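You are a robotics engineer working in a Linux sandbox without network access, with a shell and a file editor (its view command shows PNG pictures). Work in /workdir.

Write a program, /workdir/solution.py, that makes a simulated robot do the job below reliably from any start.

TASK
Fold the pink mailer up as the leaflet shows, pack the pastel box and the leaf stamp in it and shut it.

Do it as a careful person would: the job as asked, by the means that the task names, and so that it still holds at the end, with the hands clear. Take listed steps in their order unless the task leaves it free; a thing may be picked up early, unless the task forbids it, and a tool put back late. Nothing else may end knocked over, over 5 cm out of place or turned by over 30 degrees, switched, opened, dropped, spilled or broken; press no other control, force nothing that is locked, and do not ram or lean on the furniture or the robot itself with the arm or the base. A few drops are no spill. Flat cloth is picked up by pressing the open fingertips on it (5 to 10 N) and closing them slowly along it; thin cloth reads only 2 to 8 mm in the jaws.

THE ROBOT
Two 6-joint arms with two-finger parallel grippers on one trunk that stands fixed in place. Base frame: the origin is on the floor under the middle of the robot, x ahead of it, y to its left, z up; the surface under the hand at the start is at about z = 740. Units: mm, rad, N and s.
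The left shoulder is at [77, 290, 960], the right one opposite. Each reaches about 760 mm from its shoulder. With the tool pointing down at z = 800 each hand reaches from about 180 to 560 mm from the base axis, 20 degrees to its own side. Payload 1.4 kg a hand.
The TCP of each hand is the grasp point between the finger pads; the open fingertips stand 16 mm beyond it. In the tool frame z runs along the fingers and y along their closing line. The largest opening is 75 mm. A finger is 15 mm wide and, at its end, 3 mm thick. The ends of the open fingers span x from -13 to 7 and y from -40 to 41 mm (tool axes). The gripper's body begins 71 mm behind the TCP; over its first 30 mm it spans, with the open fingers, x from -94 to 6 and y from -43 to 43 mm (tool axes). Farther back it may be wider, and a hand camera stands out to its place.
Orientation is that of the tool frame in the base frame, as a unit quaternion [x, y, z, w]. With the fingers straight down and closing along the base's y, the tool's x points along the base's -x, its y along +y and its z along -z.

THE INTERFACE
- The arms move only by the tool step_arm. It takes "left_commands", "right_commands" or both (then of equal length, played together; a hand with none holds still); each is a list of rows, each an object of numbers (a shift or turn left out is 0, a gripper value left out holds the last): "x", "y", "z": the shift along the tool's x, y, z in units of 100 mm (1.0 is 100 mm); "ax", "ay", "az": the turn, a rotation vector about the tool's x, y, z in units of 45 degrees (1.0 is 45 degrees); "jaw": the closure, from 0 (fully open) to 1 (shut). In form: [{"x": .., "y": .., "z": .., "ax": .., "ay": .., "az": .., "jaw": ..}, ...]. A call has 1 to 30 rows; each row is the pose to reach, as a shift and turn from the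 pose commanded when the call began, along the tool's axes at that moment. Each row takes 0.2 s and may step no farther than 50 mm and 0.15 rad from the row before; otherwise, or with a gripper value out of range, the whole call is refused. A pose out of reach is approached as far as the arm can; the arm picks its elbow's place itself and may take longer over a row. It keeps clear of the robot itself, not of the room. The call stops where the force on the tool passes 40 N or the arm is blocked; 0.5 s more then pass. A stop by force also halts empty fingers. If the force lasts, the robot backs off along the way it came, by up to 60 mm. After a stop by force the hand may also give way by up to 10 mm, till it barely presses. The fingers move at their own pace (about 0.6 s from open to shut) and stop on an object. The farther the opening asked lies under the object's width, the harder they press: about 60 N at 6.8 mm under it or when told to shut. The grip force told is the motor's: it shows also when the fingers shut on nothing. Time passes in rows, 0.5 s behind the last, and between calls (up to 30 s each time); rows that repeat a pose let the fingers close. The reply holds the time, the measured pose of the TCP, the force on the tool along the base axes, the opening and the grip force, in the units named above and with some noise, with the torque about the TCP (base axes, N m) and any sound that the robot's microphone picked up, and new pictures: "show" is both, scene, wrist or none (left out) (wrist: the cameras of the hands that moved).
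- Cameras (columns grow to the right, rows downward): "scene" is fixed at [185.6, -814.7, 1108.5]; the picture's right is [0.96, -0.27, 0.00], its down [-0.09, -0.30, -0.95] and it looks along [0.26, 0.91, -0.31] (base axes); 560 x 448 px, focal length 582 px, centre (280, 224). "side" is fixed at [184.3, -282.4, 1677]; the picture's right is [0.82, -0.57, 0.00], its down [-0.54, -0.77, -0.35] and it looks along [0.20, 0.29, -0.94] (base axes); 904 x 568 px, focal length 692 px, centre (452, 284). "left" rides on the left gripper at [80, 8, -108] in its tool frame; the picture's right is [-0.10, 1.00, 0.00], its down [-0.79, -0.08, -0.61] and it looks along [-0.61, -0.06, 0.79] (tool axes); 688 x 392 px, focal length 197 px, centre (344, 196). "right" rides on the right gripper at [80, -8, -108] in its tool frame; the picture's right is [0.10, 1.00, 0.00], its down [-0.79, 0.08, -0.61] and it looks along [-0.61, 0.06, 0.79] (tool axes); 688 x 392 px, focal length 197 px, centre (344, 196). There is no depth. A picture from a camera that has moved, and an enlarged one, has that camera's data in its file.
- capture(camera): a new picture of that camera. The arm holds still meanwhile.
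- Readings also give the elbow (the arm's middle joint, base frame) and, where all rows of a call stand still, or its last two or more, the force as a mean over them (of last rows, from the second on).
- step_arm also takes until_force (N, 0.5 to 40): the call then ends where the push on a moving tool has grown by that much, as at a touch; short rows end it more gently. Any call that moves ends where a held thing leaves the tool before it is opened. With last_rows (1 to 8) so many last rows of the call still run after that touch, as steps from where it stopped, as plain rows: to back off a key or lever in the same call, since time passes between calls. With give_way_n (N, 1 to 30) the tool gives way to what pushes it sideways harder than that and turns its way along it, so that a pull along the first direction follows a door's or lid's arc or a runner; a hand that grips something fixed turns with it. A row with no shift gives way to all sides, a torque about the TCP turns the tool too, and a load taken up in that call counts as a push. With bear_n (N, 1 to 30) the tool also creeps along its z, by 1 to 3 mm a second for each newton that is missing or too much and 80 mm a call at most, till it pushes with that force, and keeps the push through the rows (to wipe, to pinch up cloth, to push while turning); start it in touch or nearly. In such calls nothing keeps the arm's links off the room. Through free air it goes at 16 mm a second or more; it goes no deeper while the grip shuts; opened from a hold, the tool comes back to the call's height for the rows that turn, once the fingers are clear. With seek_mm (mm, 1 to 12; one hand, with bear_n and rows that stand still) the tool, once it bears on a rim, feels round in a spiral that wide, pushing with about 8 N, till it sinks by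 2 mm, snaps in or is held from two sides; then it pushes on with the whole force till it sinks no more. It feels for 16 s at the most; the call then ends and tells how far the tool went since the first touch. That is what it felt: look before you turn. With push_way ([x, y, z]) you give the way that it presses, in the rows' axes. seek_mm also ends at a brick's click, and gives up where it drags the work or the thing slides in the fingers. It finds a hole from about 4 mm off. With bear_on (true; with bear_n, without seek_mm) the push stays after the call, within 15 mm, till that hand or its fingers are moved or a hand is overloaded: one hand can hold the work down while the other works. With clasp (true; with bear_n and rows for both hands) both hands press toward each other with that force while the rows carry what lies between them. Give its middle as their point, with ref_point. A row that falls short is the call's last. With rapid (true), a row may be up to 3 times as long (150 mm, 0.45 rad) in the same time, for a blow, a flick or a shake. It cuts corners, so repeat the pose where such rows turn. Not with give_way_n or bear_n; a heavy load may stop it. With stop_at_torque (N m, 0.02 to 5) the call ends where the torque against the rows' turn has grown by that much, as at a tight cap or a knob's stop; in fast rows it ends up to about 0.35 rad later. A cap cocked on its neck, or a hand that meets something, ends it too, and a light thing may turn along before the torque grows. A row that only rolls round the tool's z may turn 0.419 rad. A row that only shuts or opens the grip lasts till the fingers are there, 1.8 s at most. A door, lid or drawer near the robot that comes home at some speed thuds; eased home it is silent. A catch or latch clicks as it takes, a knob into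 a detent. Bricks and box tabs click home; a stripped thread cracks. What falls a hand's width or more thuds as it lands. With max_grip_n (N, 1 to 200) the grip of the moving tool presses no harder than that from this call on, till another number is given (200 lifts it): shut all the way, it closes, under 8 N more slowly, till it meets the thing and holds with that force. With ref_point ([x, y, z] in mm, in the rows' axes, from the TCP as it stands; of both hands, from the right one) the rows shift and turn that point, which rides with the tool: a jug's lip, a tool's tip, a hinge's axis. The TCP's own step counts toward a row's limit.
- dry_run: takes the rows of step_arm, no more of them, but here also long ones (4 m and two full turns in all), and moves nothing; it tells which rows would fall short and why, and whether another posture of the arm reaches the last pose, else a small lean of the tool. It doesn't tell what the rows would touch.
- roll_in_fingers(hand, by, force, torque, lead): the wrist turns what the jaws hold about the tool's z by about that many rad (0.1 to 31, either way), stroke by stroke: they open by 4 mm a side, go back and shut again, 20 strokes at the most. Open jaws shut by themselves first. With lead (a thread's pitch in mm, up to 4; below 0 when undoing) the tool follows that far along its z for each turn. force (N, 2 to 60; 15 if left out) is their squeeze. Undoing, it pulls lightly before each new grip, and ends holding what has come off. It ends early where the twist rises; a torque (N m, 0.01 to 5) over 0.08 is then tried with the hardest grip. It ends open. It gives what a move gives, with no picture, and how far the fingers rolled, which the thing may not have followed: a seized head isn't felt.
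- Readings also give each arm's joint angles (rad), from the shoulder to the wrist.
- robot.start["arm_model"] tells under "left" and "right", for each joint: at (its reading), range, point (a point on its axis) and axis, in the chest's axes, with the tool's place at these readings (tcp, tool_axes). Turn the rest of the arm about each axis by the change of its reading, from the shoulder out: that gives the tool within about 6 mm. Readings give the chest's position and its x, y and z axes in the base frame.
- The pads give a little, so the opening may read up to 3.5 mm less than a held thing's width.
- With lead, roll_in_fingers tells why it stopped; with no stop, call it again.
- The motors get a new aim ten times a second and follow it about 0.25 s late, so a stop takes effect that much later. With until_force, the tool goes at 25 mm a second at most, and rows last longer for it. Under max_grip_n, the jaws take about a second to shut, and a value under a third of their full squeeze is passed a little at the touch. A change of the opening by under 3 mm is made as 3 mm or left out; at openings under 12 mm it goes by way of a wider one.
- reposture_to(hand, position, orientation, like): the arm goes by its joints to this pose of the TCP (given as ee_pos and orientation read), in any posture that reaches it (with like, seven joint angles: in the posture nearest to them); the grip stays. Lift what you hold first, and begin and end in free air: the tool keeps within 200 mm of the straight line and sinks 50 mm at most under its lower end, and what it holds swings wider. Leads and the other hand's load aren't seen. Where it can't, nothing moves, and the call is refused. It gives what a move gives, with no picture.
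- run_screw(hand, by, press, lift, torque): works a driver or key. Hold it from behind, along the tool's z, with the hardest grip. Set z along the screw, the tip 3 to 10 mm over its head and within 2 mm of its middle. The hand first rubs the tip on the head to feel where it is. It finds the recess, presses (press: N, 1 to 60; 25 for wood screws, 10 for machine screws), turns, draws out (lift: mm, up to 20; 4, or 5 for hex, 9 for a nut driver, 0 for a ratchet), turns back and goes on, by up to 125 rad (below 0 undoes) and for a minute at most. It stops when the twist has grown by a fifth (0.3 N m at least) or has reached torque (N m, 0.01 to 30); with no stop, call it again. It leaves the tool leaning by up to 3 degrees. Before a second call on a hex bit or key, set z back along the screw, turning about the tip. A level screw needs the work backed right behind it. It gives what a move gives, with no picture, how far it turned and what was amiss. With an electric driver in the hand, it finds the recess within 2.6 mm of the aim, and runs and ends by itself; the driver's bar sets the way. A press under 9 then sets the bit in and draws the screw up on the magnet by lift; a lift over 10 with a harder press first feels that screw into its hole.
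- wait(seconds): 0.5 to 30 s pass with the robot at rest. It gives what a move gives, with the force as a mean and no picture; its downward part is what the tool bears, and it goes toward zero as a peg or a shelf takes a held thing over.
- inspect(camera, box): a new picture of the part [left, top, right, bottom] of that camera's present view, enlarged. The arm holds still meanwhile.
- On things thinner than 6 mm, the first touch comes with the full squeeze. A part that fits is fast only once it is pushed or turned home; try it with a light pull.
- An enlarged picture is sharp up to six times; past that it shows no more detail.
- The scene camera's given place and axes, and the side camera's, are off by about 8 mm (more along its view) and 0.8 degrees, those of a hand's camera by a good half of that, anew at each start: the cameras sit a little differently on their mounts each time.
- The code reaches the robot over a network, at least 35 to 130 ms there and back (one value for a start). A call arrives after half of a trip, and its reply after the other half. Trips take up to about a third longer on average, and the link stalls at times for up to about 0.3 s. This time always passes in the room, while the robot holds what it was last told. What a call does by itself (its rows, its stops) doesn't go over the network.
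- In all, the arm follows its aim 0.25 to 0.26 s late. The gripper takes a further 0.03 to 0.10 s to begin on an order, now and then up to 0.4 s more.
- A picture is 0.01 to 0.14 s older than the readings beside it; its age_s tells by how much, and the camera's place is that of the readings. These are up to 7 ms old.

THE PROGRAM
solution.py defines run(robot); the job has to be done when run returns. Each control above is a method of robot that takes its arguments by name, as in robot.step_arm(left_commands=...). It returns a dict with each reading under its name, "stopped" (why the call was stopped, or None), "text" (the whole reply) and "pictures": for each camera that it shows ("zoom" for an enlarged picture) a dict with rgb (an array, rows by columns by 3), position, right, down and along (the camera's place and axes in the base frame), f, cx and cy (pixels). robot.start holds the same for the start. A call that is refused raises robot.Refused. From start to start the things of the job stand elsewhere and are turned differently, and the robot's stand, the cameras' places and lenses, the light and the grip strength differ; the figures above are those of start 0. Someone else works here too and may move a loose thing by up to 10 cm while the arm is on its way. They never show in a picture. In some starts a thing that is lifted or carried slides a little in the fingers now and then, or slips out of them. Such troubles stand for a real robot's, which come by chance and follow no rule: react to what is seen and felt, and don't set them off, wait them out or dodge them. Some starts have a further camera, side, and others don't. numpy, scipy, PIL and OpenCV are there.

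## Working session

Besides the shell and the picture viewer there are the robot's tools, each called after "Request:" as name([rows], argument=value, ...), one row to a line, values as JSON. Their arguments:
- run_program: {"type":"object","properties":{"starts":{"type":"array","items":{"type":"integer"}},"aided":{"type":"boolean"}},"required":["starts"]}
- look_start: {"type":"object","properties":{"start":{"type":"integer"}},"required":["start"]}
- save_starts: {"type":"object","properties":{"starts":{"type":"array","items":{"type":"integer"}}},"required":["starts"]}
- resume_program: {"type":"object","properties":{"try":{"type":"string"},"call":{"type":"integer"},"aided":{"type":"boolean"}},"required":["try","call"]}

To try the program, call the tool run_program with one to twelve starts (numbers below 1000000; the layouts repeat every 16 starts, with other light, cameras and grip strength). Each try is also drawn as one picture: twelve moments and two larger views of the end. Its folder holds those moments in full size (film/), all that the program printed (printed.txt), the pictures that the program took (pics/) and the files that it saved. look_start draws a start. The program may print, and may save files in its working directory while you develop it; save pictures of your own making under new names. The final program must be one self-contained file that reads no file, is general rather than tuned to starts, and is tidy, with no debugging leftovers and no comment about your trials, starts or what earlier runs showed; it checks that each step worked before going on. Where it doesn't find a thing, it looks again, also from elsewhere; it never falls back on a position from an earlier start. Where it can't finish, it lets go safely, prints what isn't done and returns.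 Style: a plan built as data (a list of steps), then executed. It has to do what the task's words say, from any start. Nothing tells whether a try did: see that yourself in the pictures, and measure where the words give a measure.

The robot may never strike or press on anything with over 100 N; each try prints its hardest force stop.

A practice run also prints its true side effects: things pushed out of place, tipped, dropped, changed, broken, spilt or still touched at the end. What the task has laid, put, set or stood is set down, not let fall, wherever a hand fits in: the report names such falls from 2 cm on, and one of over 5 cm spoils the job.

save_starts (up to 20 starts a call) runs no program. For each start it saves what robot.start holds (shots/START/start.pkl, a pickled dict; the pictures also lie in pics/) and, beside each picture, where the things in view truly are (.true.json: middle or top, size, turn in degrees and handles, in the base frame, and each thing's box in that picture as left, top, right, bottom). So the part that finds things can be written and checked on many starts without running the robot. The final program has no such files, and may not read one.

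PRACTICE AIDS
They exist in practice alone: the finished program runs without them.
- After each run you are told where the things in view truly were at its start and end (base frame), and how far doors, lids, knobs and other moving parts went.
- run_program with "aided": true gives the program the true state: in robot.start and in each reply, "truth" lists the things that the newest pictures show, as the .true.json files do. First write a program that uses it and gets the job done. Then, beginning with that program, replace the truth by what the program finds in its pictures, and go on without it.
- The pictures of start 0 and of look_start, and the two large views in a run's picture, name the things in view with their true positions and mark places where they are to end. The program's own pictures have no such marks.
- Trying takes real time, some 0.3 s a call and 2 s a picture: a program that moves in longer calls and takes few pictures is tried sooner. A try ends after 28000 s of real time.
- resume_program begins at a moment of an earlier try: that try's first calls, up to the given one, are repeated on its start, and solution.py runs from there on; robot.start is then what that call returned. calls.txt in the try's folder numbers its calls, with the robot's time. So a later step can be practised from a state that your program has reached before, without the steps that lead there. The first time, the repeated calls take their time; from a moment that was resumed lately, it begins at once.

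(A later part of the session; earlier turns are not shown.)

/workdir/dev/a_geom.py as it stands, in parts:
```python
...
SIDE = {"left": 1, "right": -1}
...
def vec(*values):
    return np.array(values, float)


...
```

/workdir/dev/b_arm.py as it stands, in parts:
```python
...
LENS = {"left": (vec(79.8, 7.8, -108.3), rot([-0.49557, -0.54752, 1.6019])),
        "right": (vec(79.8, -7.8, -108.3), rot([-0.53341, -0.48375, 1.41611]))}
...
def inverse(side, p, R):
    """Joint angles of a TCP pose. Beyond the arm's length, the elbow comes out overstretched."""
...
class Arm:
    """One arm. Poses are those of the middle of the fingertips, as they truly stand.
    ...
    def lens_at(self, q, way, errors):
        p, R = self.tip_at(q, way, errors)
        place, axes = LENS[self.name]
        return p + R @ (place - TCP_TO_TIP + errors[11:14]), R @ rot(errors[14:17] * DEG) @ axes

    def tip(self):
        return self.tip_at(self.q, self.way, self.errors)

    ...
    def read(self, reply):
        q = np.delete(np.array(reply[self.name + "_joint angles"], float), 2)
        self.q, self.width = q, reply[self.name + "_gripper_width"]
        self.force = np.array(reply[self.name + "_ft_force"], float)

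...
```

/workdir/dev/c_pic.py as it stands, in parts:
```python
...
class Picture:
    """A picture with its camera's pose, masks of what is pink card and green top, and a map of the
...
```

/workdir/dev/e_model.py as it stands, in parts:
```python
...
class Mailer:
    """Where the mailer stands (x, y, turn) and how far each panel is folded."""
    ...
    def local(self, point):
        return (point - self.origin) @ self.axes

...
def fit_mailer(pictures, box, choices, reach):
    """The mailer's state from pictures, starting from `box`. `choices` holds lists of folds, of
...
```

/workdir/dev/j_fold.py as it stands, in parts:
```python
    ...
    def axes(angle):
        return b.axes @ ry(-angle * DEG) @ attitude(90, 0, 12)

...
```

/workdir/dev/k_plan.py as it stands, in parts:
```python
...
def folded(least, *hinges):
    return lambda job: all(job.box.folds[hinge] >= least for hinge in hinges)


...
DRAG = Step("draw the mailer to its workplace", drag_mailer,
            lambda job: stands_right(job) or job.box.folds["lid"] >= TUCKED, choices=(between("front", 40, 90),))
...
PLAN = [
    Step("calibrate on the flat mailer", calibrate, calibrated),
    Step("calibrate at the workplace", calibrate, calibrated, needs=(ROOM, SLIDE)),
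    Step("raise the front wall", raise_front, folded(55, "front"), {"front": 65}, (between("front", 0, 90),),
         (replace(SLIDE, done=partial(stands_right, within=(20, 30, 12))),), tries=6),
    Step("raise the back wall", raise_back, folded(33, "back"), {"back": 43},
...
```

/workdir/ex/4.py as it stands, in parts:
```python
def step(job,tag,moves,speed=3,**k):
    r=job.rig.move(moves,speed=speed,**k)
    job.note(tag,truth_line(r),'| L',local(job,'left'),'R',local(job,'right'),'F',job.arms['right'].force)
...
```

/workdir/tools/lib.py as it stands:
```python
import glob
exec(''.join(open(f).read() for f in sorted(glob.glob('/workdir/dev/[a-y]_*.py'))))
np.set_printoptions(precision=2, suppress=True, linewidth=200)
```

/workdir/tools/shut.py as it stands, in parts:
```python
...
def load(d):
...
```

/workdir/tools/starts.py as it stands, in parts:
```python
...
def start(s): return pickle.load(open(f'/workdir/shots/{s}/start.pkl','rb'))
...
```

View /tmp/a.png

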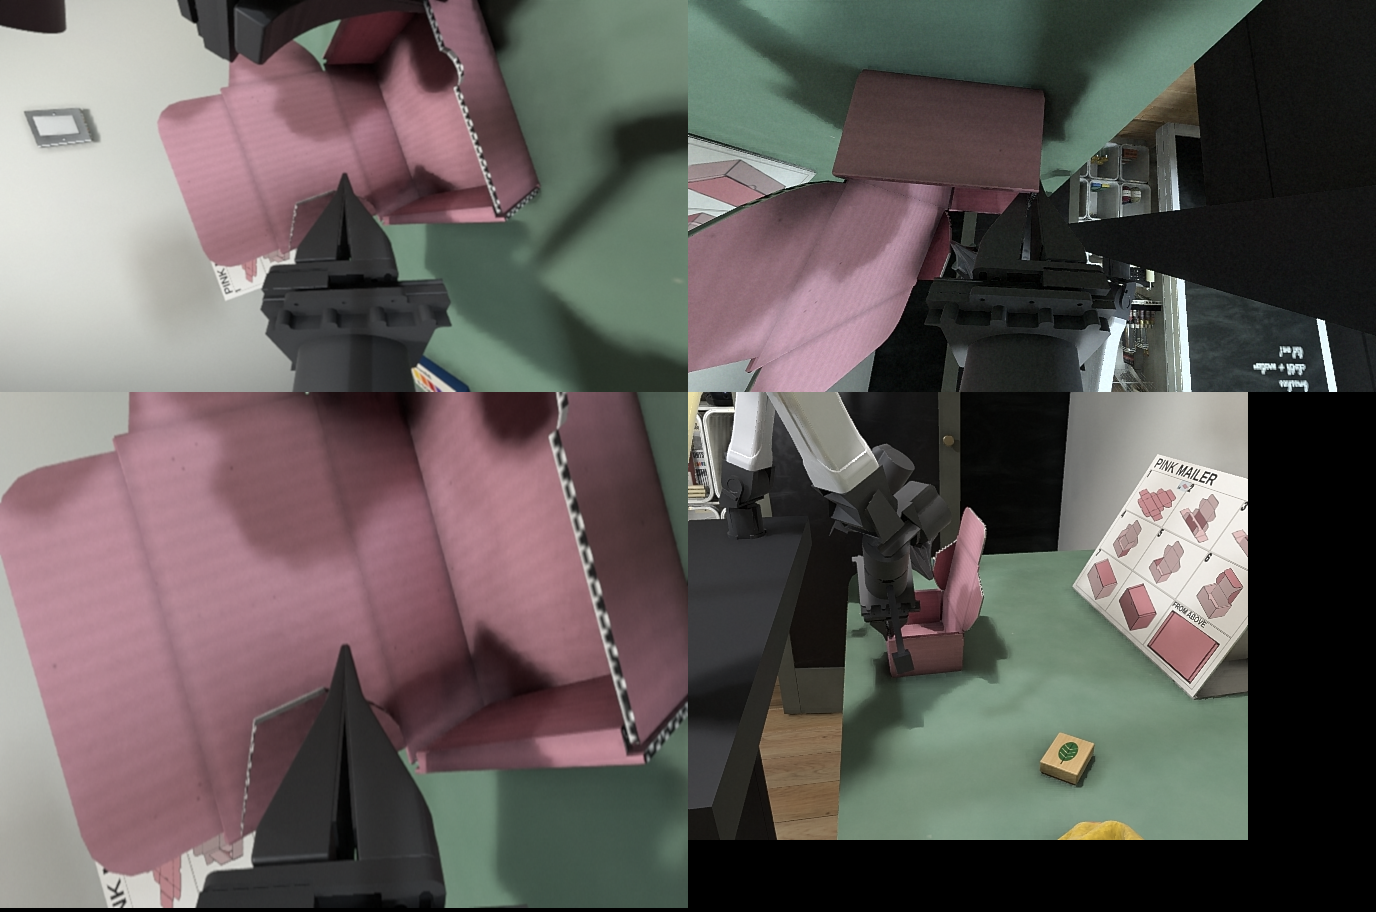

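```bash
cd /workdir && cat dev/e_model.py && cat > /tmp/c.py <<'E'
exec(open('/workdir/tools/lib.py').read())
import pickle
d,n,k,truth=pickle.load(open('/workdir/runs/100_start281/st_377_k11.pkl','rb'))
s=pickle.load(open('/workdir/runs/101_start281/start.pkl','rb'))
print('run100 box',d['box'],truth['M'])
for name in SIDE:
    a=Arm(name); a.errors=d['arms'][name]['errors']; a.read(s)
    b=Mailer(vec(359+3.3,11-9.1,1-1.1))
    p,R=a.tip(); print(name,b.local(p),R[:,2]@b.axes, a.errors)
E
python3 /tmp/c.py
```

```text
# ----------------------------------------------------------------------------------------------
# The mailer as hinged panels
# ----------------------------------------------------------------------------------------------
def mirrored(half):
    return half + [(u, -v) for u, v in half[::-1]]


def list_panels():
    """Name: (parent, a point of the hinge, the way out from it, outline), all as on the flat blank."""
    panels = {
        "floor": (None, (0, 0), (1, 0), mirrored([(-51.6, 88.3), (51.6, 88.3)])),
        "front": ("floor", (-51.6, 0), (-1, 0), mirrored(
            [(-102, 2.5), (-107.2, 9.5), (-112.5, 11), (-112.5, 85.6), (-51.6, 85.6)])),
        "back": ("floor", (51.6, 0), (1, 0), mirrored([(51.6, 85.6), (112.4, 85.6)])),
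        "lid": ("back", (112.4, 0), (1, 0), mirrored([(112.4, 78), (212.2, 78)])),
        "tuck": ("lid", (212.2, 0), (1, 0), mirrored(
            [(212.2, 73), (245, 73), (253.5, 71.3), (260.7, 66.5), (265.5, 59.4), (267.2, 51)]))}
    ear = [(54.8, 85), (54.8, 130), (58, 133), (95, 133), (109, 108), (110.7, 85)]
    for hand, s in SIDE.items():
        for name, parent, v, outline in (
                ("front ear", "front", 85, [(-u, v) for u, v in ear]),
                ("back ear", "back", 85, ear),
                ("wing", "lid", 77, [(115, 77), (116.5, 88), (122, 100), (131, 110), (143, 120),
                                     (157.5, 129.5), (188, 129.5), (206, 77)]),
                ("outer wall", "floor", 88.3, [(-53, 88.3), (-53, 149.3), (53, 149.3), (53, 88.3)]),
                ("wall top", hand + " outer wall", 149.3, [(-49, 149.3), (-49, 156.1), (49, 156.1), (49, 149.3)]),
                ("inner wall", hand + " wall top", 156.1, [(-49, 156.1), (-46, 215.7), (-9.5, 215.7), (-8, 218.5),
                                                           (8, 218.5), (9.5, 215.7), (46, 215.7), (49, 156.1)])):
            panels[f"{hand} {name}"] = (parent, (np.mean(outline, 0)[0], s * v), (0, s),
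                                        [(u, s * v) for u, v in outline])
    return {name: (*panel[:3], np.array(panel[3], float)) for name, panel in panels.items()}


PANELS = list_panels()
PANEL_EDGES = {name: along_edges(panel[3], 5.0) for name, panel in PANELS.items()}


def on_panel(name, uv):
    """Which of these points of the flat blank belong to a panel."""
    outline = PANELS[name][3]
    a, b = outline - uv[:, None], np.roll(outline, -1, 0) - uv[:, None]
    return np.abs(np.arctan2(a[..., 0] * b[..., 1] - a[..., 1] * b[..., 0], (a * b).sum(-1)).sum(1)) > 3


def cut_edges(name):
    """Points, directions and outward normals of a panel's edges that are cut across the flutes."""
    points, ways = PANEL_EDGES[name]
    out = ways @ [[0, -1], [1, 0]]
    out[on_panel(name, points + out)] *= -1
    free = (np.abs(ways[:, 1]) > 0.6) & ~np.any([on_panel(other, points + 4 * out) for other in PANELS
                                                 if name == PANELS[other][0] or other == PANELS[name][0]], 0)
    return points[free], ways[free], out[free]


PANEL_CUTS = {name: cut_edges(name) for name in PANELS}
CUT_COUNT = sum(len(points) for points, _, _ in PANEL_CUTS.values())


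class Mailer:
    """Where the mailer stands (x, y, turn) and how far each panel is folded."""

    def __init__(self, pose, folds=None):
        self.pose = np.array(pose, float)
        self.folds = {name: 0.0 for name in PANELS if name != "floor"} | (folds or {})
        self.origin, self.axes = placed(self.pose)
        self.frames = {"floor": (self.origin, self.axes)}

    def folded(self, folds):
        return Mailer(self.pose, self.folds | folds)

    def frame(self, name):
        """Shift and turn that take a point of the flat blank to where its panel has it now."""
        if name not in self.frames:
            parent, hinge, out, _ = PANELS[name]
            shift, axes = self.frame(parent)
            pivot, turn = vec(*hinge, CARD / 2), rot(vec(out[1], -out[0], 0) * self.folds[name] * DEG)
            self.frames[name] = shift + axes @ (pivot - turn @ pivot), axes @ turn
        return self.frames[name]

    def at(self, u, v, z, panel="floor"):
        shift, axes = self.frame(panel)
        return shift + axes @ vec(u, v, z)

    def way(self, u, v, z, panel="floor"):
        return self.frame(panel)[1] @ vec(u, v, z)

    def local(self, point):
        return (point - self.origin) @ self.axes

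    def turned(self, roll=0.0, ahead=0.0, left=0.0):
        return self.axes @ attitude(roll, ahead, left)

    def slabs(self):
        return [(*self.frame(name), panel[3], CARD) for name, panel in PANELS.items()]

    def lay(self, edges, z):
        """Edges of the flat blank (points and directions, by panel), as they stand now."""
        rows = [(shift + z * axes[:, 2] + points @ axes[:, :2].T, *[way @ axes[:, :2].T for way in ways])
                for name, (points, *ways) in edges.items() for shift, axes in [self.frame(name)]]
        return [np.concatenate(column) for column in zip(*rows)]

    def edges(self):
        """Points and directions: first the middles of the cut edges, then the rims of both faces."""
        return [np.concatenate(column) for column in zip(
            self.lay(PANEL_CUTS, CARD / 2), self.lay(PANEL_EDGES, 0.3), self.lay(PANEL_EDGES, CARD - 0.3))]

    def cuts_seen(self, eye):
        """The numbers of the points on cut edges that face an eye and that no panel hides from it."""
        X, _, out = self.lay(PANEL_CUTS, CARD / 2)
        index = np.flatnonzero((unit(eye - X) * out).sum(1) > 0.35)
        for name in PANELS:
            shift, axes = self.frame(name)
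            a, b = ((p - shift) @ axes - CARD / 2 * UP for p in (X[index] + out[index], eye))
            crossing = a + (b - a) * (a[:, 2] / (a[:, 2] - b[2] + 1e-9))[:, None]
            index = index[~((a[:, 2] * b[2] < -1) & on_panel(name, crossing[:, :2]))]
        return index


def between(hinge, low, high, step=10):
    return [{hinge: angle} for angle in range(low, high + 1, step)]


def hangs_on(name, hinges):
    return name is not None and (name in hinges or hangs_on(PANELS[name][0], hinges))


def search_pose(pictures, box, loose, reach):
    """The pose within `reach` at which most of the panels that don't hang on a `loose` hinge are
    seen as pink."""
    points = np.concatenate([
        [box.local(box.at(*(0.9 * point + 0.1 * PANELS[name][3].mean(0)), CARD / 2, name)) for point in points[::3]]
        for name, (points, _) in PANEL_EDGES.items() if not hangs_on(name, loose)])
    best = box.pose
    for span, turn, count in ((reach, min(reach / 2, 36), 21), (reach / 7, 4, 9)):
        steps = np.linspace(-1, 1, count)
        shifts = np.stack(np.meshgrid(steps, steps, [0.0]), -1).reshape(-1, 3) * span
        scored = []
        for angle in best[2] + turn * steps[::2]:
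            X = (points @ rz(angle * DEG).T + vec(*best[:2], TABLE))[None] + shifts[:, None]
            score = sum(sample(p.pink - 2 * p.green.astype(np.float32), np.clip(p.project(X), -9, 3000)).mean(1)
                        for p in pictures) / len(pictures)
            score -= 2e-4 * (np.linalg.norm(shifts[:, :2] + best[:2] - box.pose[:2], axis=1) + abs(angle - box.pose[2]))
            scored.append((score.max(), *(best[:2] + shifts[score.argmax(), :2]), angle))
        best = vec(*max(scored)[1:])
    return best


def mismatch(pictures, box):
    """How badly a state of the mailer fits the pictures; only differences count."""
    total = 0.0
    for p in pictures:
        mask = p.cover(box) > 0
        pixel = (np.linalg.norm(box.origin - p.p) / p.f) ** 2
        doubt = 0.2 * (p.camera in SIDE)    # for what is neither colour; an arm may block the scene camera
        total += pixel * (doubt * (~p.ground[mask]).sum() + p.green[mask].sum() - p.pink[mask].sum())
        xy = np.clip(p.project(box.lay(PANEL_CUTS, CARD / 2)[0]), -9, 3000)[None]
        pale = cv2.dilate(p.pale, np.ones((3, 3))).clip(0, 0.7) - 0.2 * p.near_card
        total -= 30 * sample(pale, xy)[0, box.cuts_seen(p.p)].sum()
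    return total / len(pictures)


def fit_mailer(pictures, box, choices, reach):
    """The mailer's state from pictures, starting from `box`. `choices` holds lists of folds, of
    each of which one is the case. Gives None unless the result fits well."""
    def refine(box, spreads):
        names = list(spreads)

        def make(x):
            return Mailer(x[:3], box.folds | dict(zip(names, x[3:])))
        x, agree = fit_outline(pictures, make, np.r_[box.pose, [box.folds[n] for n in names]],
                               np.r_[20, 20, 10, list(spreads.values())])
        return make(x), agree

    loose = {name for options in choices for name in options[0]}
    box = Mailer(search_pose(pictures, box, loose, reach), box.folds)
    for _ in range(2 if choices else 1):
        for options in choices:
            box = min((box.folded(folds) for folds in [{}, *options]), key=lambda other: (
                mismatch(pictures, other) + 0.6 * sum(abs(other.folds[n] - box.folds[n]) for n in options[0])))
        box, agree = refine(box, {n: 6.0 if n in loose else 2.0 for n, angle in box.folds.items()
                                  if n in loose or hangs_on(n, {k for k, a in box.folds.items() if abs(a) > 5})})
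    inside = [(p, cv2.erode(p.cover(box), np.ones((5, 5))) > 0) for p in pictures]
    pink, green = (sum(getattr(p, colour)[mask].sum() for p, mask in inside) for colour in ("pink", "green"))
    return box if agree > 60 and green < 0.05 * pink else None


run100 box (array([360.5 ,   1.82,   0.84]), {'front': np.float64(89.13308100308082), 'back': np.float64(88.78974099315263), 'lid': np.float64(0.9888796459793271), 'tuck': np.float64(0.13472928023040248), 'left front ear': np.float64(86.85845469314688), 'left back ear': np.float64(87.98488064457379), 'left wing': np.float64(1.297524837102346), 'left outer wall': np.float64(90.66836275441182), 'left wall top': np.float64(91.56673641697243), 'left inner wall': np.float64(89.0), 'right front ear': np.float64(83.46752164417776), 'right back ear': np.float64(86.033709452983), 'right wing': np.float64(0.4634103288783912), 'right outer wall': np.float64(88.05063130791588), 'right wall top': np.float64(90.82708805613267), 'right inner wall': np.float64(88.90133196439967)}) [357.  11.   2.   0.]
left [ 28.16  37.13 102.93] [ 0.6  -0.56 -0.57] [ 1.29 -0.93  0.68 -4.   -0.76  3.32 -2.2   3.34 -0.77  0.04 -0.64  4.95  0.38 -9.32  0.35  0.06 -0.03  0.74]
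right [-55.04 -42.85  42.77] [-0.    0.67 -0.74] [ -2.12  -1.53   1.87   0.11  -2.03   0.03   2.2   -3.34  -1.    -0.46  -0.27   5.84  -0.06 -10.69   0.22   0.01   0.14   0.35]
```

```bash
cd /workdir && sed -n 1,200p dev/c_pic.py | grep -n "class Picture" -A22 | head -40; cat runs/099_start281/pics/407_left.json; ls runs/099_start281/pics | grep png | tr '\n' ' '; grep -n "LOOK\|STEP" runs/100_start281/log.txt | cut -c1-170; grep -n "def fit_outline" -A60 dev/c_pic.py
```

```text
29:class Picture:
30-    """A picture with its camera's pose, masks of what is pink card and green top, and a map of the
31-    thin pale lines that are the card's cut edges."""
32-
33-    def __init__(self, data, cast, camera):
34-        self.camera, self.rgb, self.joints = camera, data["rgb"], None
35-        self.p = np.array(data["position"], float)
36-        U, _, V = np.linalg.svd(np.array([data["right"], data["down"], data["along"]], float).T)
37-        self.R, self.f, self.c = U @ V, data["f"], vec(data["cx"], data["cy"]) - 0.5
38-        self.smooth = cv2.GaussianBlur(self.rgb.astype(np.float32), (0, 0), 0.7)
39-        self.smooth *= np.exp(-vec(cast[0], 0, cast[1])).astype(np.float32)
40-        self.ab, self.light = chroma(self.smooth), self.smooth.max(-1)
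41-        a, b = self.ab[..., 0], self.ab[..., 1]
42-        self.pink = (a > 0.2) & (a < 0.8) & (np.abs(b) < 0.14) & (self.light > 35)
43-        self.green = (a < -0.02) & (a > -0.3) & (b < -0.09) & (b > -0.35) & (self.light > 20)
44-        self.ground = self.pink | self.green
45-        self.near_card = cv2.dilate(self.pink.astype(np.float32), np.ones((7, 7))) * (self.light > 45)
46-        dip = cv2.morphologyEx(np.hypot(a, b), cv2.MORPH_BLACKHAT, np.ones((5, 5)))
47-        self.pale = cv2.GaussianBlur(np.clip(dip / 0.12 - 0.3, 0, 1.5) * self.near_card, (0, 0), 1.0)
48-
49-    def project(self, X, p=None, R=None):
50-        Y = (X - (self.p if p is None else p)) @ (self.R if R is None else R)
51-        return self.c + self.f * Y[..., :2] / np.maximum(Y[..., 2:], 1)
{"position": [234.6, 264.6, 969.8], "right": [0.1391, 0.9087, -0.3938], "down": [0.7331, 0.1728, 0.6578], "along": [0.6658, -0.3801, -0.6421], "f": 197.4, "cx": 344.0, "cy": 196.0, "age_s": 0.115}000_left.png 000_right.png 000_scene.png 000_side.png 004_left.png 005_right.png 006_scene.png 008_left.png 011_left.png 013_left.png 015_left.png 018_left.png 020_left.png 023_left.png 026_left.png 028_left.png 032_right.png 035_right.png 037_right.png 039_right.png 042_right.png 044_right.png 047_right.png 049_right.png 052_right.png 056_zoom.png 058_left.png 063_zoom.png 066_right.png 069_scene.png 073_left.png 074_right.png 075_left.png 076_right.png 077_scene.png 079_left.png 092_left.png 099_left.png 102_left.png 103_right.png 104_scene.png 114_left.png 115_right.png 116_scene.png 120_left.png 121_right.png 122_scene.png 124_left.png 126_left.png 128_left.png 131_left.png 133_left.png 136_left.png 138_left.png 140_left.png 142_left.png 146_right.png 148_right.png 150_right.png 152_right.png 155_right.png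 157_right.png 159_right.png 161_right.png 164_right.png 167_zoom.png 170_left.png 174_zoom.png 176_right.png 180_scene.png 183_left.png 184_right.png 185_left.png 186_right.png 187_scene.png 217_left.png 218_right.png 219_scene.png 227_left.png 228_right.png 229_scene.png 245_left.png 246_right.png 247_scene.png 258_left.png 259_right.png 260_scene.png 267_left.png 268_right.png 269_scene.png 280_left.png 281_right.png 282_scene.png 296_left.png 297_right.png 298_scene.png 312_left.png 313_right.png 314_scene.png 326_left.png 327_right.png 328_scene.png 334_left.png 335_right.png 336_scene.png 346_left.png 366_left.png 367_right.png 368_scene.png 378_right.png 398_left.png 399_right.png 400_scene.png 407_left.png 408_right.png 409_scene.png 419_left.png 420_right.png 421_scene.png 431_left.png 432_right.png 433_scene.png 443_left.png 444_right.png 445_scene.png 1:[0]0s STEP 0 calibrate on the flat mailer
10:[61] LOOK 377,20,-22 err [ 3.6 -9.  -1.7] 1s
13:[64] LOOK 377,20,-22 err [ 3.7 -9.1 -1.7] 1s
14:[64]91s STEP 1 make room
29:[90] LOOK 376,20,-22 err [ 3.4 -9.4 -1.7] 1s
30:[90]116s STEP 1 square the flat mailer up
36:[100] LOOK 374,2,-4 err [ 1.8 -9.4 -0.9] 1s
37:[100]135s STEP 1 calibrate at the workplace
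46:[161] LOOK 374,1,-4 err [  2.3 -10.1  -1.1] 1s
49:[164] LOOK 374,1,-4 err [  2.4 -10.3  -1.1] 1s
50:[164]239s STEP 2 raise the front wall
65:[193] LOOK 383,-8,-5 err [  2.9 -10.4  -1. ] F=72-0 1s
66:[193]300s STEP 3 draw the mailer to its workplace
72:[202] LOOK 342,4,-3 err [ 2.7 -9.9 -1.7] F=72-1 1s
73:[202]318s STEP 3 raise the back wall
84:[218] LOOK 345,4,-3 err [ 2.8 -9.6 -1.5] F=68-0 B=44+1 1s
85:[218]378s STEP 4 set the back wall upright
93:[230] LOOK 345,4,-3 err [ 2.7 -8.9 -1.7] B=88+1 L=2-1 lbe=-13+0 rbe=-13+1 3s
94:[230]422s STEP 5 draw the mailer to its workplace
100:[239] LOOK 398,2,-4 err [  2.9 -10.1  -1.9] F=73-5 2s
101:[239]442s STEP 5 set the front wall upright
108:[251] LOOK 399,1,-4 err [ 3.7 -9.6 -1.9] F=88-1 B=82+1 lfe=-12-0 rfe=-12+1 2s
109:[251]481s STEP 6 fold the right ears in
118:[266] LOOK 399,0,-4 err [ 2.6 -9.6 -1.9] F=82-1 B=77+0 rfe=88-3 rbe=87+1 4s
119:[266]528s STEP 7 fold the left ears in
128:[281] LOOK 398,0,-4 err [  2.  -10.6  -1.7] F=81-0 B=78-0 lfe=88-2 lbe=85+4 rfe=88-4 3s
129:[281]573s STEP 8 square the front and back walls
138:[294] LOOK 403,2,-5 err [ 2.4 -9.9 -1.4] F=88+0 B=88+0 lbe=85+3 rfe=87-4 2s
139:[294]610s STEP 9 draw the mailer to its workplace
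144:[302] LOOK 397,2,0 err [  3.3 -10.3  -1.9] F=88-0 rfe=87-4 1s
145:[302]626s STEP 9 roll the left side wall over its ears
171:[333] LOOK 403,4,-1 err [ 2.6 -9.3 -1.4] F=89-1 B=89+0 lo=90+1 lt=94-2 li=86+3 rfe=87-4 2s
172:[333]701s STEP 10 roll the right side wall over its ears
203:[368] LOOK 382,9,14 err [ 2.5 -9.9 -1.4] F=89+0 B=89-1 L=-1+3 rfe=89-6 rbe=89-3 ro=90-1 rt=95-4 ri=85+4 4s
204:[368]796s STEP 11 draw the mailer to its workplace
209:[377] LOOK 360,2,1 err [ 3.5 -9.2 -1.2] F=90-1 rfe=89-6 rbe=89-3 rt=94-4 ri=85+4 2s
210:[377]819s STEP 11 fold the left wing
217:[389] LOOK 362,2,1 err [ 3.2 -9.  -1. ] L=-2-0 lw=94-4 rfe=89-6 rbe=89-3 rt=94-3 ri=85+4 3s
218:[389]869s STEP 12 fold the right wing
225:[401] LOOK 364,1,2 err [ 3.6 -9.7 -1.4] L=-2+1 rfe=89-6 rbe=89-3 rw=94-1 rt=94-3 ri=85+4 3s
114:def fit_outline(pictures, make, start, spread, card=True, reaches=(10, 6, 4, 3, 3)):
115-    """The numbers x for which the body make(x) has the outline seen in the pictures, starting
116-    from `start`, which is good to about `spread`. Also gives how many outline points agree."""
117-    x, agree = np.array(start, float), 0
118-    for reach in reaches:
119-        body = make(x)
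120-        X, way = body.edges()
121-        matches = []
122-        for picture in pictures:
123-            xy = picture.project(X)
124-            normal = unit(picture.project(X + way) - xy) @ [[0, -1], [1, 0]]
125-            mask = picture.cover(body, 3)
126-            free = [(sample(mask, 3 * np.clip(xy[:, None] + k * normal[:, None] * vec(0.8, 2, 3.5)[:, None],
127-                                              -9, 3000)) == 0).all(1) for k in (1, -1)]
128-            normal[free[1]] *= -1
129-            rims = np.flatnonzero(free[0] ^ free[1])
130-            kinds = ([(rims[rims >= CUT_COUNT], picture.rims), (body.cuts_seen(picture.p), picture.cuts)] if card
131-                     else [(rims, partial(picture.rims, card=False))])
132-            for index, search in kinds:
133-                index = index[(X[index] - picture.p) @ picture.R[:, 2] > 30]
134-                if len(index):
135-                    offset, seen = search(xy[index], normal[index], reach)
136-                    index, offset = index[seen], offset[seen]
137-                    matches.append((picture, index, normal[index], (xy[index] * normal[index]).sum(1) + offset))
138-        if sum(len(match[1]) for match in matches) < 12:
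139-            return x, 0
140-
141-        def gaps(x):
142-            X = make(x).edges()[0]
143-            return np.concatenate([(p.project(X[i]) * n).sum(1) - found for p, i, n, found in matches])
144-
145-        r = gaps(x)
146-        J = np.array([gaps(x + 0.05 * e) - r for e in np.eye(len(x))]).T / 0.05
147-        prior, change = np.diag(4 / np.square(spread)), np.zeros(len(x))
148-        for _ in range(5):
149-            weight = 1 / (1 + ((r + J @ change) / max(0.8, reach / 4)) ** 2)
150-            change = -np.linalg.solve(J.T @ (J * weight[:, None]) + prior,
151-                                      J.T @ (weight * r) + prior @ (x - start))
152-        x, agree = x + change, int((np.abs(r + J @ change) < 1.5).sum())
153-    return x, agree
154-
155-
156-def best_match(votes, step, outline, turns, ring):
157-    """Score, map cell and turn at which an outline has the most votes in it and the fewest in a
158-    ring round it."""
159-    half = int((np.linalg.norm(outline, axis=1).max() + ring) / step) + 1
160-    best = (-1.0, (0, 0), 0.0)
161-    for turn in turns:
162-        shape = np.zeros((2 * half + 1,) * 2, np.float32)
163-        corners = outline @ rz(turn * DEG)[:2, :2].T / step + half
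164-        cv2.fillPoly(shape, [np.int32(np.round(corners[:, ::-1]))], 1)
165-        wider = cv2.dilate(shape, np.ones((2 * round(ring / step) + 1,) * 2))
166-        score = cv2.filter2D(votes, -1, 2 * shape - wider, borderType=cv2.BORDER_CONSTANT) / wider.sum()
167-        if score.max() > best[0]:
168-            best = score.max(), np.unravel_index(score.argmax(), score.shape), turn
169-    return best
170-
171-
```

```bash
cd /workdir && cat > /tmp/rl.py <<'E'
exec(open('/workdir/tools/lib.py').read())
import pickle,json
from PIL import Image
d,n,k,truth=pickle.load(open('/workdir/runs/100_start281/st_377_k11.pkl','rb'))
P='/workdir/runs/099_start281/pics/'
arms={}
for name in SIDE:
    a=arms[name]=Arm(name); a.errors=d['arms'][name]['errors']; a.way=d['arms'][name]['way']
def pic(n,cam):
    j=json.load(open(P+f'{n:03d}_{cam}.json')); j['rgb']=np.array(Image.open(P+f'{n:03d}_{cam}.png').convert('RGB'))
    p=Picture(j,d['casts'][cam],cam)
    if cam in SIDE:
        arm,(place,axes)=arms[cam],LENS[cam]
        q=inverse(arm.side,p.p-p.R@axes.T@place,p.R@axes.T)
        p.p,p.R=arm.lens_at(q,arm.way,arm.errors)
    else: p.p,p.R=d['scene']
    return p
def pics(n): return [pic(n,'left'),pic(n+1,'right'),pic(n+2,'scene')]
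def short(n): return {'front':'F','back':'B','lid':'L','tuck':'T'}.get(n) or n[0]+{'front ear':'fe','back ear':'be','outer wall':'o','wall top':'t','inner wall':'i','wing':'w'}[n.split(' ',1)[1]]
def look(box,n,step):
    ch=[[*o,{k:box.folds[k] for k in o[0]}] for o in step.choices]
    for reach in (25,120):
        r=fit_mailer(pics(n),box.folded(step.expected or {}),ch,reach)
        if r: break
    print(n,step.what[:20],reach,r and np.round(r.pose,1),r and ' '.join(f'{short(k)}={v:.0f}' for k,v in r.folds.items()))
    return r
if __name__=='__main__':
    b=Mailer(*pickle.load(open('/workdir/runs/100_start281/st_164_k2.pkl','rb'))[0]['box'])
    for n,st in ((217,PLAN[2]),(227,DRAG),(245,PLAN[3]),(258,PLAN[4]),(267,DRAG),(280,PLAN[5]),(296,PLAN[6]),(312,PLAN[7]),(326,PLAN[8]),(334,DRAG),(366,PLAN[9]),(398,PLAN[10]),(407,DRAG),(419,PLAN[11]),(431,PLAN[11]),(443,PLAN[11])):
        b=look(b,n,st); pickle.dump((b.pose,b.folds),open(f'/tmp/b{n}.pkl','wb'))
E
python3 /tmp/rl.py
```

```text
217 raise the front wall 25 [382.2 -11.1  -5.3] F=72 B=0 L=0 T=0 lfe=-0 lbe=0 lw=0 lo=0 lt=0 li=0 rfe=1 rbe=0 rw=0 ro=0 rt=0 ri=0
227 draw the mailer to i 25 [342.9   4.8  -2.5] F=71 B=0 L=0 T=0 lfe=0 lbe=0 lw=0 lo=0 lt=0 li=0 rfe=1 rbe=0 rw=0 ro=0 rt=0 ri=0
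245 raise the back wall 25 [346.7   5.9  -2.6] F=69 B=45 L=-0 T=0 lfe=-1 lbe=-1 lw=-0 lo=0 lt=0 li=0 rfe=1 rbe=1 rw=1 ro=0 rt=0 ri=0
258 set the back wall up 25 [346.6   4.1  -2.8] F=69 B=89 L=1 T=0 lfe=-1 lbe=-12 lw=0 lo=0 lt=0 li=0 rfe=1 rbe=-9 rw=1 ro=0 rt=0 ri=0
267 draw the mailer to i 25 [396.5   2.9  -3.7] F=71 B=83 L=0 T=0 lfe=-1 lbe=-13 lw=-1 lo=0 lt=0 li=0 rfe=1 rbe=-9 rw=1 ro=0 rt=0 ri=0
280 set the front wall u 25 [396.8   1.5  -3.7] F=87 B=83 L=0 T=0 lfe=-12 lbe=-14 lw=-2 lo=0 lt=0 li=0 rfe=-11 rbe=-9 rw=1 ro=0 rt=0 ri=0
296 fold the right ears  25 [396.6   1.7  -3.6] F=80 B=78 L=1 T=0 lfe=-12 lbe=-12 lw=-0 lo=0 lt=0 li=0 rfe=88 rbe=88 rw=0 ro=0 rt=0 ri=0
312 fold the left ears i 25 [396.8   2.9  -3.4] F=80 B=77 L=1 T=0 lfe=88 lbe=85 lw=0 lo=0 lt=0 li=0 rfe=87 rbe=88 rw=1 ro=0 rt=0 ri=0
326 square the front and 25 [402.4   4.7  -5. ] F=88 B=88 L=1 T=0 lfe=88 lbe=86 lw=-0 lo=0 lt=0 li=0 rfe=87 rbe=88 rw=1 ro=0 rt=0 ri=0
334 draw the mailer to i 25 [397.8   0.9   0.1] F=88 B=86 L=1 T=0 lfe=89 lbe=86 lw=0 lo=0 lt=0 li=0 rfe=87 rbe=88 rw=0 ro=0 rt=0 ri=0
366 roll the left side w 25 [403.3   1.6  -1.5] F=88 B=89 L=2 T=0 lfe=89 lbe=86 lw=1 lo=91 lt=91 li=89 rfe=87 rbe=87 rw=1 ro=0 rt=0 ri=0
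398 roll the right side  25 [407.1   0.7   0.4] F=89 B=90 L=1 T=0 lfe=89 lbe=86 lw=1 lo=89 lt=91 li=89 rfe=87 rbe=87 rw=0 ro=86 rt=91 ri=89
407 draw the mailer to i 25 [356.8   2.5   0.5] F=89 B=89 L=3 T=0 lfe=89 lbe=86 lw=1 lo=91 lt=91 li=89 rfe=87 rbe=87 rw=2 ro=87 rt=91 ri=89
419 fold the left wing 25 [362.3   0.6  -0.1] F=89 B=90 L=-2 T=1 lfe=89 lbe=86 lw=62 lo=91 lt=91 li=89 rfe=87 rbe=87 rw=0 ro=88 rt=91 ri=89
431 fold the left wing 25 [366.5  -0.   -0.7] F=90 B=91 L=-2 T=1 lfe=89 lbe=86 lw=61 lo=91 lt=91 li=89 rfe=87 rbe=87 rw=-0 ro=88 rt=91 ri=89
443 fold the left wing 25 [369.8  -0.3  -1.3] F=89 B=90 L=-2 T=1 lfe=89 lbe=86 lw=64 lo=91 lt=91 li=89 rfe=87 rbe=87 rw=0 ro=88 rt=91 ri=89
```

```bash
cd /workdir && for r in runs/09[0-7]_* runs/08[3-9]_*; do [ -f $r/log.txt ] && grep -H "fold_wing 13" $r/log.txt | sed 's/runs\///; s/\/log.txt//' | cut -c1-130; done | tail -130; cat dev/d_flat.py | sed -n '/def fit_arms/,$p'
```

```text
093_start226:[400]   fold_wing 13 lw=172 L=-4 | L 47,41,108 m 6,0,6 f 2,-1,0
093_start226:[412]   fold_wing 13 L=-4 rw=165 | R 47,-42,103 m 3,-1,1 f 2,1,-1
093_start227:[399]   fold_wing 13 L=-4 lw=170 | L 47,42,110 m 6,1,8 f 4,-3,-2
093_start227:[411]   fold_wing 13 rw=168 L=-4 | R 47,-41,106 m 4,0,3 f 2,1,-1
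093_start230:[388]   fold_wing 13 L=-4 lw=166 | L 46,42,105 m 4,1,2 f 2,-1,-1
093_start230:[400]   fold_wing 13 rw=165 L=-4 | R 45,-43,102 m 3,-3,-1 f 3,2,-1
093_start231:[378]   fold_wing 13 L=-4 lw=170 | L 44,43,106 m 2,2,3 f 2,-1,0
093_start231:[390]   fold_wing 13 rw=165 L=-4 | R 45,-43,104 m 2,-2,1 f 2,1,0
093_start236:[361]   fold_wing 13 M357,-1,-1,0 li=87 lw=168 L=-4 | L 46,42,108 m 4,1,5 f 2,-1,0
093_start236:[373]   fold_wing 13 L=-4 rw=168 | R 45,-43,102 m 3,-2,-1 f 1,0,1
093_start238:[408]   fold_wing 13 lw=166 L=-4 | L 46,41,108 m 5,0,5 f 3,-2,-1
093_start238:[420]   fold_wing 13 L=-4 rw=165 | R 44,-43,102 m 2,-2,-1 f 2,1,0
093_start240:[425]   fold_wing 13 F=90 lw=169 L=-4 | L 46,42,107 m 4,1,5 f 3,-2,-2
093_start240:[437]   fold_wing 13 L=-4 rw=166 | R 46,-41,105 m 3,0,3 f 1,0,1
093_start241:[412]   fold_wing 13 L=-4 lw=168 | L 46,42,104 m 3,1,1 f 1,0,0
093_start241:[424]   fold_wing 13 rw=166 L=-3 | R 47,-43,102 m 3,-2,-1 f 2,1,0
093_start244:[384]   fold_wing 13 lw=160 L=-3 | L 44,46,102 m 3,5,0 f 5,-5,-3
093_start244:[396]   fold_wing 13 rw=169 L=-4 | R 46,-41,104 m 3,0,1 f 0,-1,1
093_start249:[375]   fold_wing 13 L=-4 lw=167 | L 45,43,104 m 4,2,2 f 2,-1,0
093_start249:[387]   fold_wing 13 rw=168 L=-4 | R 47,-42,104 m 4,-1,1 f 0,-1,1
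097_start232:[398]   fold_wing 13 lw=165 L=-4 | L 47,42,106 m 5,1,3 f 3,-2,-1
097_start232:[410]   fold_wing 13 rw=166 L=-4 | R 48,-42,104 m 5,-1,1 f 2,0,0
097_start245:[360]   fold_wing 13 lw=172 L=-4 | L 48,41,108 m 7,0,6 f 2,-1,0
097_start245:[372]   fold_wing 13 L=-4 rw=166 | R 47,-41,104 m 5,0,2 f 0,-1,1
097_start250:[394]   fold_wing 13 lw=165 L=-4 | L 49,43,108 m 6,2,6 f 5,-5,-3
097_start250:[406]   fold_wing 13 M367,5,2,0 L=-5 rw=172 | R 50,-40,108 m 6,1,5 f 2,0,0
097_start251:[395]   fold_wing 13 lw=166 L=-4 | L 44,42,107 m 4,1,5 f 3,-2,-1
097_start251:[407]   fold_wing 13 L=-4 rw=166 | R 46,-43,106 m 3,-2,4 f 3,3,-2
097_start252:[378]   fold_wing 13 lw=172 L=-4 | L 50,39,109 m 7,-2,7 f 1,0,0
097_start252:[390]   fold_wing 13 L=-4 rw=168 | R 48,-42,106 m 4,-1,4 f 3,2,-2
097_start253:[385]   fold_wing 13 lw=168 L=-4 | L 48,42,108 m 5,1,5 f 3,-2,-1
097_start253:[397]   fold_wing 13 rw=170 L=-4 | R 48,-41,104 m 3,0,1 f 1,-1,0
097_start254:[660]   fold_wing 13 lw=166 L=-3 | L 44,43,104 m 2,2,2 f 3,-2,-1
097_start254:[672]   fold_wing 13 L=-4 rw=166 | R 46,-43,103 m 3,-2,-1 f 1,0,1
097_start255:[406]   fold_wing 13 lw=166 L=-4 | L 45,41,107 m 4,0,5 f 2,-1,0
097_start255:[418]   fold_wing 13 L=-4 rw=168 | R 45,-42,102 m 2,-2,-1 f 1,0,1
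097_start256:[481]   fold_wing 13 lw=167 L=-4 | L 47,42,108 m 5,1,5 f 2,-1,0 w0.6
097_start256:[493]   fold_wing 13 M359,9,1,0 lt=93 L=-4 rw=167 | R 46,-43,102 m 2,-2,-1 f 2,1,-1
097_start257:[377]   fold_wing 13 L=-4 lw=171 | L 46,41,109 m 4,0,6 f 3,-2,-1
097_start257:[389]   fold_wing 13 rw=169 L=-4 | R 46,-42,102 m 2,-1,-1 f 2,1,0
097_start258:[373]   fold_wing 13 lw=168 L=-4 | L 46,42,107 m 5,1,5 f 3,-2,-1
097_start258:[385]   fold_wing 13 L=-4 rw=171 | R 47,-42,103 m 5,-1,0 f 3,1,-1
097_start259:[419]   fold_wing 13 lw=162 L=-4 | L 45,43,105 m 3,2,2 f 1,0,1
097_start259:[431]   fold_wing 13 rw=169 L=-4 | R 46,-41,104 m 3,0,1 f 1,-1,1
084_start125:[516]   fold_wing 13 lw=172 L=-4 | L 49,40,107 m 7,-1,5 f 1,0,1
084_start125:[528]   fold_wing 13 rw=168 L=-4 | R 47,-41,103 m 4,0,0 f 1,0,1
085_start140:[398]   fold_wing 13 lw=164 L=-4 | L 46,41,107 m 4,0,5 f 1,0,0
085_start140:[410]   fold_wing 13 L=-4 rw=166 | R 47,-42,103 m 4,-1,0 f 1,0,0
085_start142:[453]   fold_wing 13 lw=161 L=-4 | L 45,43,103 m 3,2,1 f 2,-1,-1
085_start142:[465]   fold_wing 13 L=-4 rw=172 | R 47,-42,105 m 4,-1,2 f 3,2,-1 w0.6
085_start143:[481]   fold_wing 13 lw=166 L=-4 | L 45,43,105 m 2,2,2 f 4,-3,-3
085_start143:[493]   fold_wing 13 lt=92 L=-4 rw=171 | R 48,-41,107 m 3,0,4 f 1,0,1
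085_start144:[543]   fold_wing 13 lw=171 L=-4 | L 47,40,111 m 6,-1,9 f 2,-1,-1
085_start144:[555]   fold_wing 13 L=-3 rw=165 | R 46,-42,103 m 4,-1,0 f 1,0,0
085_start145:[448]   fold_wing 13 L=-4 lw=166 | L 48,41,108 m 6,0,5 f 2,-1,0
085_start145:[460]   fold_wing 13 rw=170 L=-4 | R 47,-42,107 m 4,-1,4 f 3,1,0
085_start146:[457]   fold_wing 13 lt=93 lw=172 L=-5 rt=93 | L 49,40,107 m 5,-1,5 f 1,0,0
085_start146:[469]   fold_wing 13 L=-4 rw=169 | R 50,-41,107 m 6,0,5 f 2,1,-1
085_start147:[480]   fold_wing 13 lw=168 L=-4 | L 47,41,105 m 5,0,2 f 1,0,0
085_start147:[492]   fold_wing 13 L=-4 rw=165 | R 46,-44,104 m 3,-3,1 f 2,2,-1
085_start150:[463]   fold_wing 13 L=-4 lw=169 | L 48,42,108 m 6,1,5 f 2,-1,-1
085_start150:[475]   fold_wing 13 rw=169 L=-4 | R 46,-42,106 m 4,-1,4 f 2,1,0
085_start151:[469]   fold_wing 13 L=-4 lw=170 | L 48,41,105 m 5,0,3 f 1,1,1
085_start151:[481]   fold_wing 13 rw=164 L=-4 | R 45,-42,102 m 2,-1,-1 f 0,-2,2
086_start152:[377]   fold_wing 13 lw=170 L=-4 | L 48,40,108 m 7,-1,6 f 1,0,0
086_start152:[389]   fold_wing 13 rw=167 L=-4 | R 47,-42,105 m 4,-1,2 f 2,1,-1
086_start153:[393]   fold_wing 13 lw=170 L=-4 | L 44,41,107 m 3,0,5 f 1,0,0
086_start153:[405]   fold_wing 13 rw=165 L=-4 | R 45,-43,102 m 2,-2,-1 f 1,0,0
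086_start154:[378]   fold_wing 13 lw=172 L=-4 | L 47,41,107 m 5,0,5 f 2,-1,0
086_start154:[390]   fold_wing 13 M360,6,1,0 L=-4 rw=167 | R 46,-43,102 m 3,-2,-1 f 2,1,0
086_start155:[419]   fold_wing 13 lw=168 L=-4 | L 46,40,109 m 7,-1,6 f 2,-1,0
086_start155:[431]   fold_wing 13 L=-4 rw=165 | R 45,-43,102 m 3,-2,-1 f 1,0,1
086_start156:[362]   fold_wing 13 lw=163 L=-4 | L 46,43,106 m 4,2,3 f 3,-3,-2
086_start156:[374]   fold_wing 13 L=-4 rw=168 | R 45,-40,106 m 3,1,3 f 0,-1,1
086_start157:[384]   fold_wing 13 rt=93 lw=163 L=-4 | L 47,44,107 m 4,3,4 f 2,-2,-1
086_start157:[396]   fold_wing 13 rw=172 L=-5 | R 49,-40,108 m 5,1,6 f 3,2,-1
086_start158:[384]   fold_wing 13 lw=168 L=-4 | L 45,41,104 m 3,0,2 f 2,-1,-1
086_start158:[396]   fold_wing 13 L=-4 rw=169 | R 47,-43,105 m 3,-2,2 f 3,2,-1
086_start159:[440]   fold_wing 13 lw=164 L=-4 | L 45,41,108 m 3,0,5 f 2,0,0
086_start159:[452]   fold_wing 13 L=-4 rw=169 | R 46,-42,102 m 3,-1,-1 f 1,-1,1
086_start160:[446]   fold_wing 13 lw=164 L=-4 | L 44,41,106 m 2,1,3 f 0,1,1
086_start160:[458]   fold_wing 13 L=-4 rw=169 | R 47,-43,105 m 4,-2,2 f 3,2,-1
086_start161:[395]   fold_wing 13 L=-4 lw=170 | L 46,40,108 m 5,-1,5 f 1,0,1
086_start161:[407]   fold_wing 13 rw=168 L=-4 | R 44,-43,100 m 0,-2,-3 f 1,0,0
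086_start162:[377]   fold_wing 13 lw=167 L=-4 rt=93 | L 44,42,106 m 4,1,4 f 3,-2,-1
086_start162:[389]   fold_wing 13 L=-4 rw=166 | R 45,-42,103 m 2,-1,0 f 1,0,1
086_start163:[455]   fold_wing 13 lw=172 L=-5 | L 46,40,107 m 5,-1,4 f 2,-1,0
086_start163:[467]   fold_wing 13 L=-4 rw=163 | R 45,-43,105 m 2,-2,2 f 1,0,0
088_start165:[386]   fold_wing 13 lw=172 L=-4 | L 47,41,108 m 5,0,5 f 2,-1,-1
088_start165:[398]   fold_wing 13 L=-4 rw=165 | R 46,-42,104 m 4,-1,1 f 1,0,0
088_start167:[397]   fold_wing 13 L=-4 lw=163 | L 44,44,103 m 2,3,0 f 2,-1,0
088_start167:[409]   fold_wing 13 rw=167 L=-4 | R 45,-43,103 m 3,-2,-1 f 3,2,-2
088_start181:[404]   fold_wing 13 lw=172 L=-5 | L 49,42,110 m 6,1,7 f 2,-1,-1
088_start181:[416]   fold_wing 13 L=-4 rw=169 | R 49,-41,109 m 6,0,6 f 1,0,0
089_start165:[383]   fold_wing 13 M407,-5,-1,0 lw=167 L=-4 | L 45,44,106 m 3,3,4 f 3,-2,-2
089_start165:[395]   fold_wing 13 lw=169 L=-4 | L 44,44,106 m 3,3,3 f 3,-2,-2
089_start165:[407]   fold_wing 13 L=-4 rw=168 | R 45,-40,107 m 5,1,4 f -1,-2,2
089_start167:[376]   fold_wing 13 L=-4 lw=164 | L 45,43,100 m 3,2,-2 f 1,0,1
089_start167:[388]   fold_wing 13 rw=162 L=-4 | R 45,-41,102 m 2,0,-1 f -1,-2,2
089_start176:[411]   fold_wing 13 lw=170 L=-4 | L 47,41,107 m 5,0,5 f 3,-2,-1
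089_start176:[423]   fold_wing 13 L=-4 rw=164 | R 46,-43,104 m 3,-2,0 f 2,1,-1
089_start183:[391]   fold_wing 13 L=-4 lw=167 | L 46,43,105 m 3,2,3 f 2,-1,0
089_start183:[403]   fold_wing 13 rw=169 L=-4 | R 48,-41,104 m 4,0,1 f 0,-1,2
089_start184:[378]   fold_wing 13 lw=169 L=-4 | L 47,41,108 m 6,0,5 f 2,-1,-1
089_start184:[390]   fold_wing 13 rw=162 L=-4 | R 45,-44,103 m 2,-3,0 f 3,2,-1
089_start185:[395]   fold_wing 13 L=-4 lw=167 | L 47,40,108 m 5,0,6 f 2,-1,0
089_start185:[407]   fold_wing 13 rw=167 L=-4 | R 47,-42,105 m 4,-1,2 f 2,1,0
089_start188:[352]   fold_wing 13 rt=93 lw=168 L=-4 | L 46,41,106 m 4,0,4 f 1,0,1
089_start188:[364]   fold_wing 13 L=-4 rw=164 | R 45,-43,104 m 1,-2,1 f 1,0,1
089_start190:[419]   fold_wing 13 lw=168 L=-4 | L 46,41,102 m 4,0,-1 f 0,2,2
089_start190:[431]   fold_wing 13 L=-4 rw=166 | R 47,-43,102 m 3,-2,-1 f 1,0,1
089_start197:[400]   fold_wing 13 lw=172 L=-4 | L 44,42,106 m 2,1,3 f 2,-1,-1
089_start197:[412]   fold_wing 13 L=-4 rw=164 | R 46,-42,108 m 4,-1,6 f 2,1,-1
089_start199:[375]   fold_wing 13 L=-4 lw=169 | L 45,42,105 m 3,1,2 f 2,-1,0
089_start199:[387]   fold_wing 13 rw=166 L=-4 | R 46,-43,103 m 4,-2,0 f 3,2,-1
089_start215:[395]   fold_wing 13 L=-4 lw=170 | L 45,43,106 m 4,2,3 f 4,-3,-2
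089_start215:[407]   fold_wing 13 rw=164 L=-4 | R 46,-43,104 m 3,-2,1 f 2,1,0
def fit_arms(arms, pose, views, rays, touches):
    """Both arms' errors and the blank's pose, from views (hand, joints, way, camera place, axes),
    fingertip rays by hand, and touches on the card (hand, joints, way).
    Returns the pose and each view's misfit at the fingertips (mm)."""
    def errors(x, name):
        return x[3:].reshape(2, -1)[0 if name == "left" else 1]

    def view_gaps(x):
        origin, axes = placed(x[:3])
        rows = []
        for name, q, way, p, R in views:
            place, lens = LENS[name]
            p0, R0 = arms[name].lens_at(q, way, errors(x, name))
            at_tip = origin + axes @ p - p0 + (axes @ R - R0) @ lens.T @ (TCP_TO_TIP - place)
            rows.append(np.r_[at_tip / 0.5, rotvec(axes @ R @ R0.T) / (0.12 * DEG)])
        return np.array(rows)

    def gaps(x):
        rows = [view_gaps(x).ravel(), x[3:] / np.tile(Arm.SPREAD, 2)]
        for name, ray in rays.items():
            e, (place, lens) = errors(x, name), LENS[name]
            rows.append(np.cross(rot(e[14:17] * DEG) @ lens @ ray, TIP_CORNER - place - e[11:14]) / 0.2)
        for name, q, way in touches:
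            p, R = arms[name].tip_at(q, way, errors(x, name))
            rows.append([(p[2] - tip_depth(R) - TABLE - CARD) / 0.15])
        return np.concatenate(rows)

    x = least_squares(gaps, np.r_[pose, arms["left"].errors, arms["right"].errors], max_nfev=8).x
    x = least_squares(gaps, x, loss="soft_l1", f_scale=2.0, max_nfev=15).x
    misfit = 0.5 * np.linalg.norm(view_gaps(x)[:, :3], axis=1)
    if misfit.max() > 6 and len(views) > 15:
        return fit_arms(arms, pose, [view for view, gap in zip(views, misfit) if gap < misfit.max()], rays, touches)
    for name, arm in arms.items():
        arm.correct(errors(x, name))
    return x[:3], misfit
```

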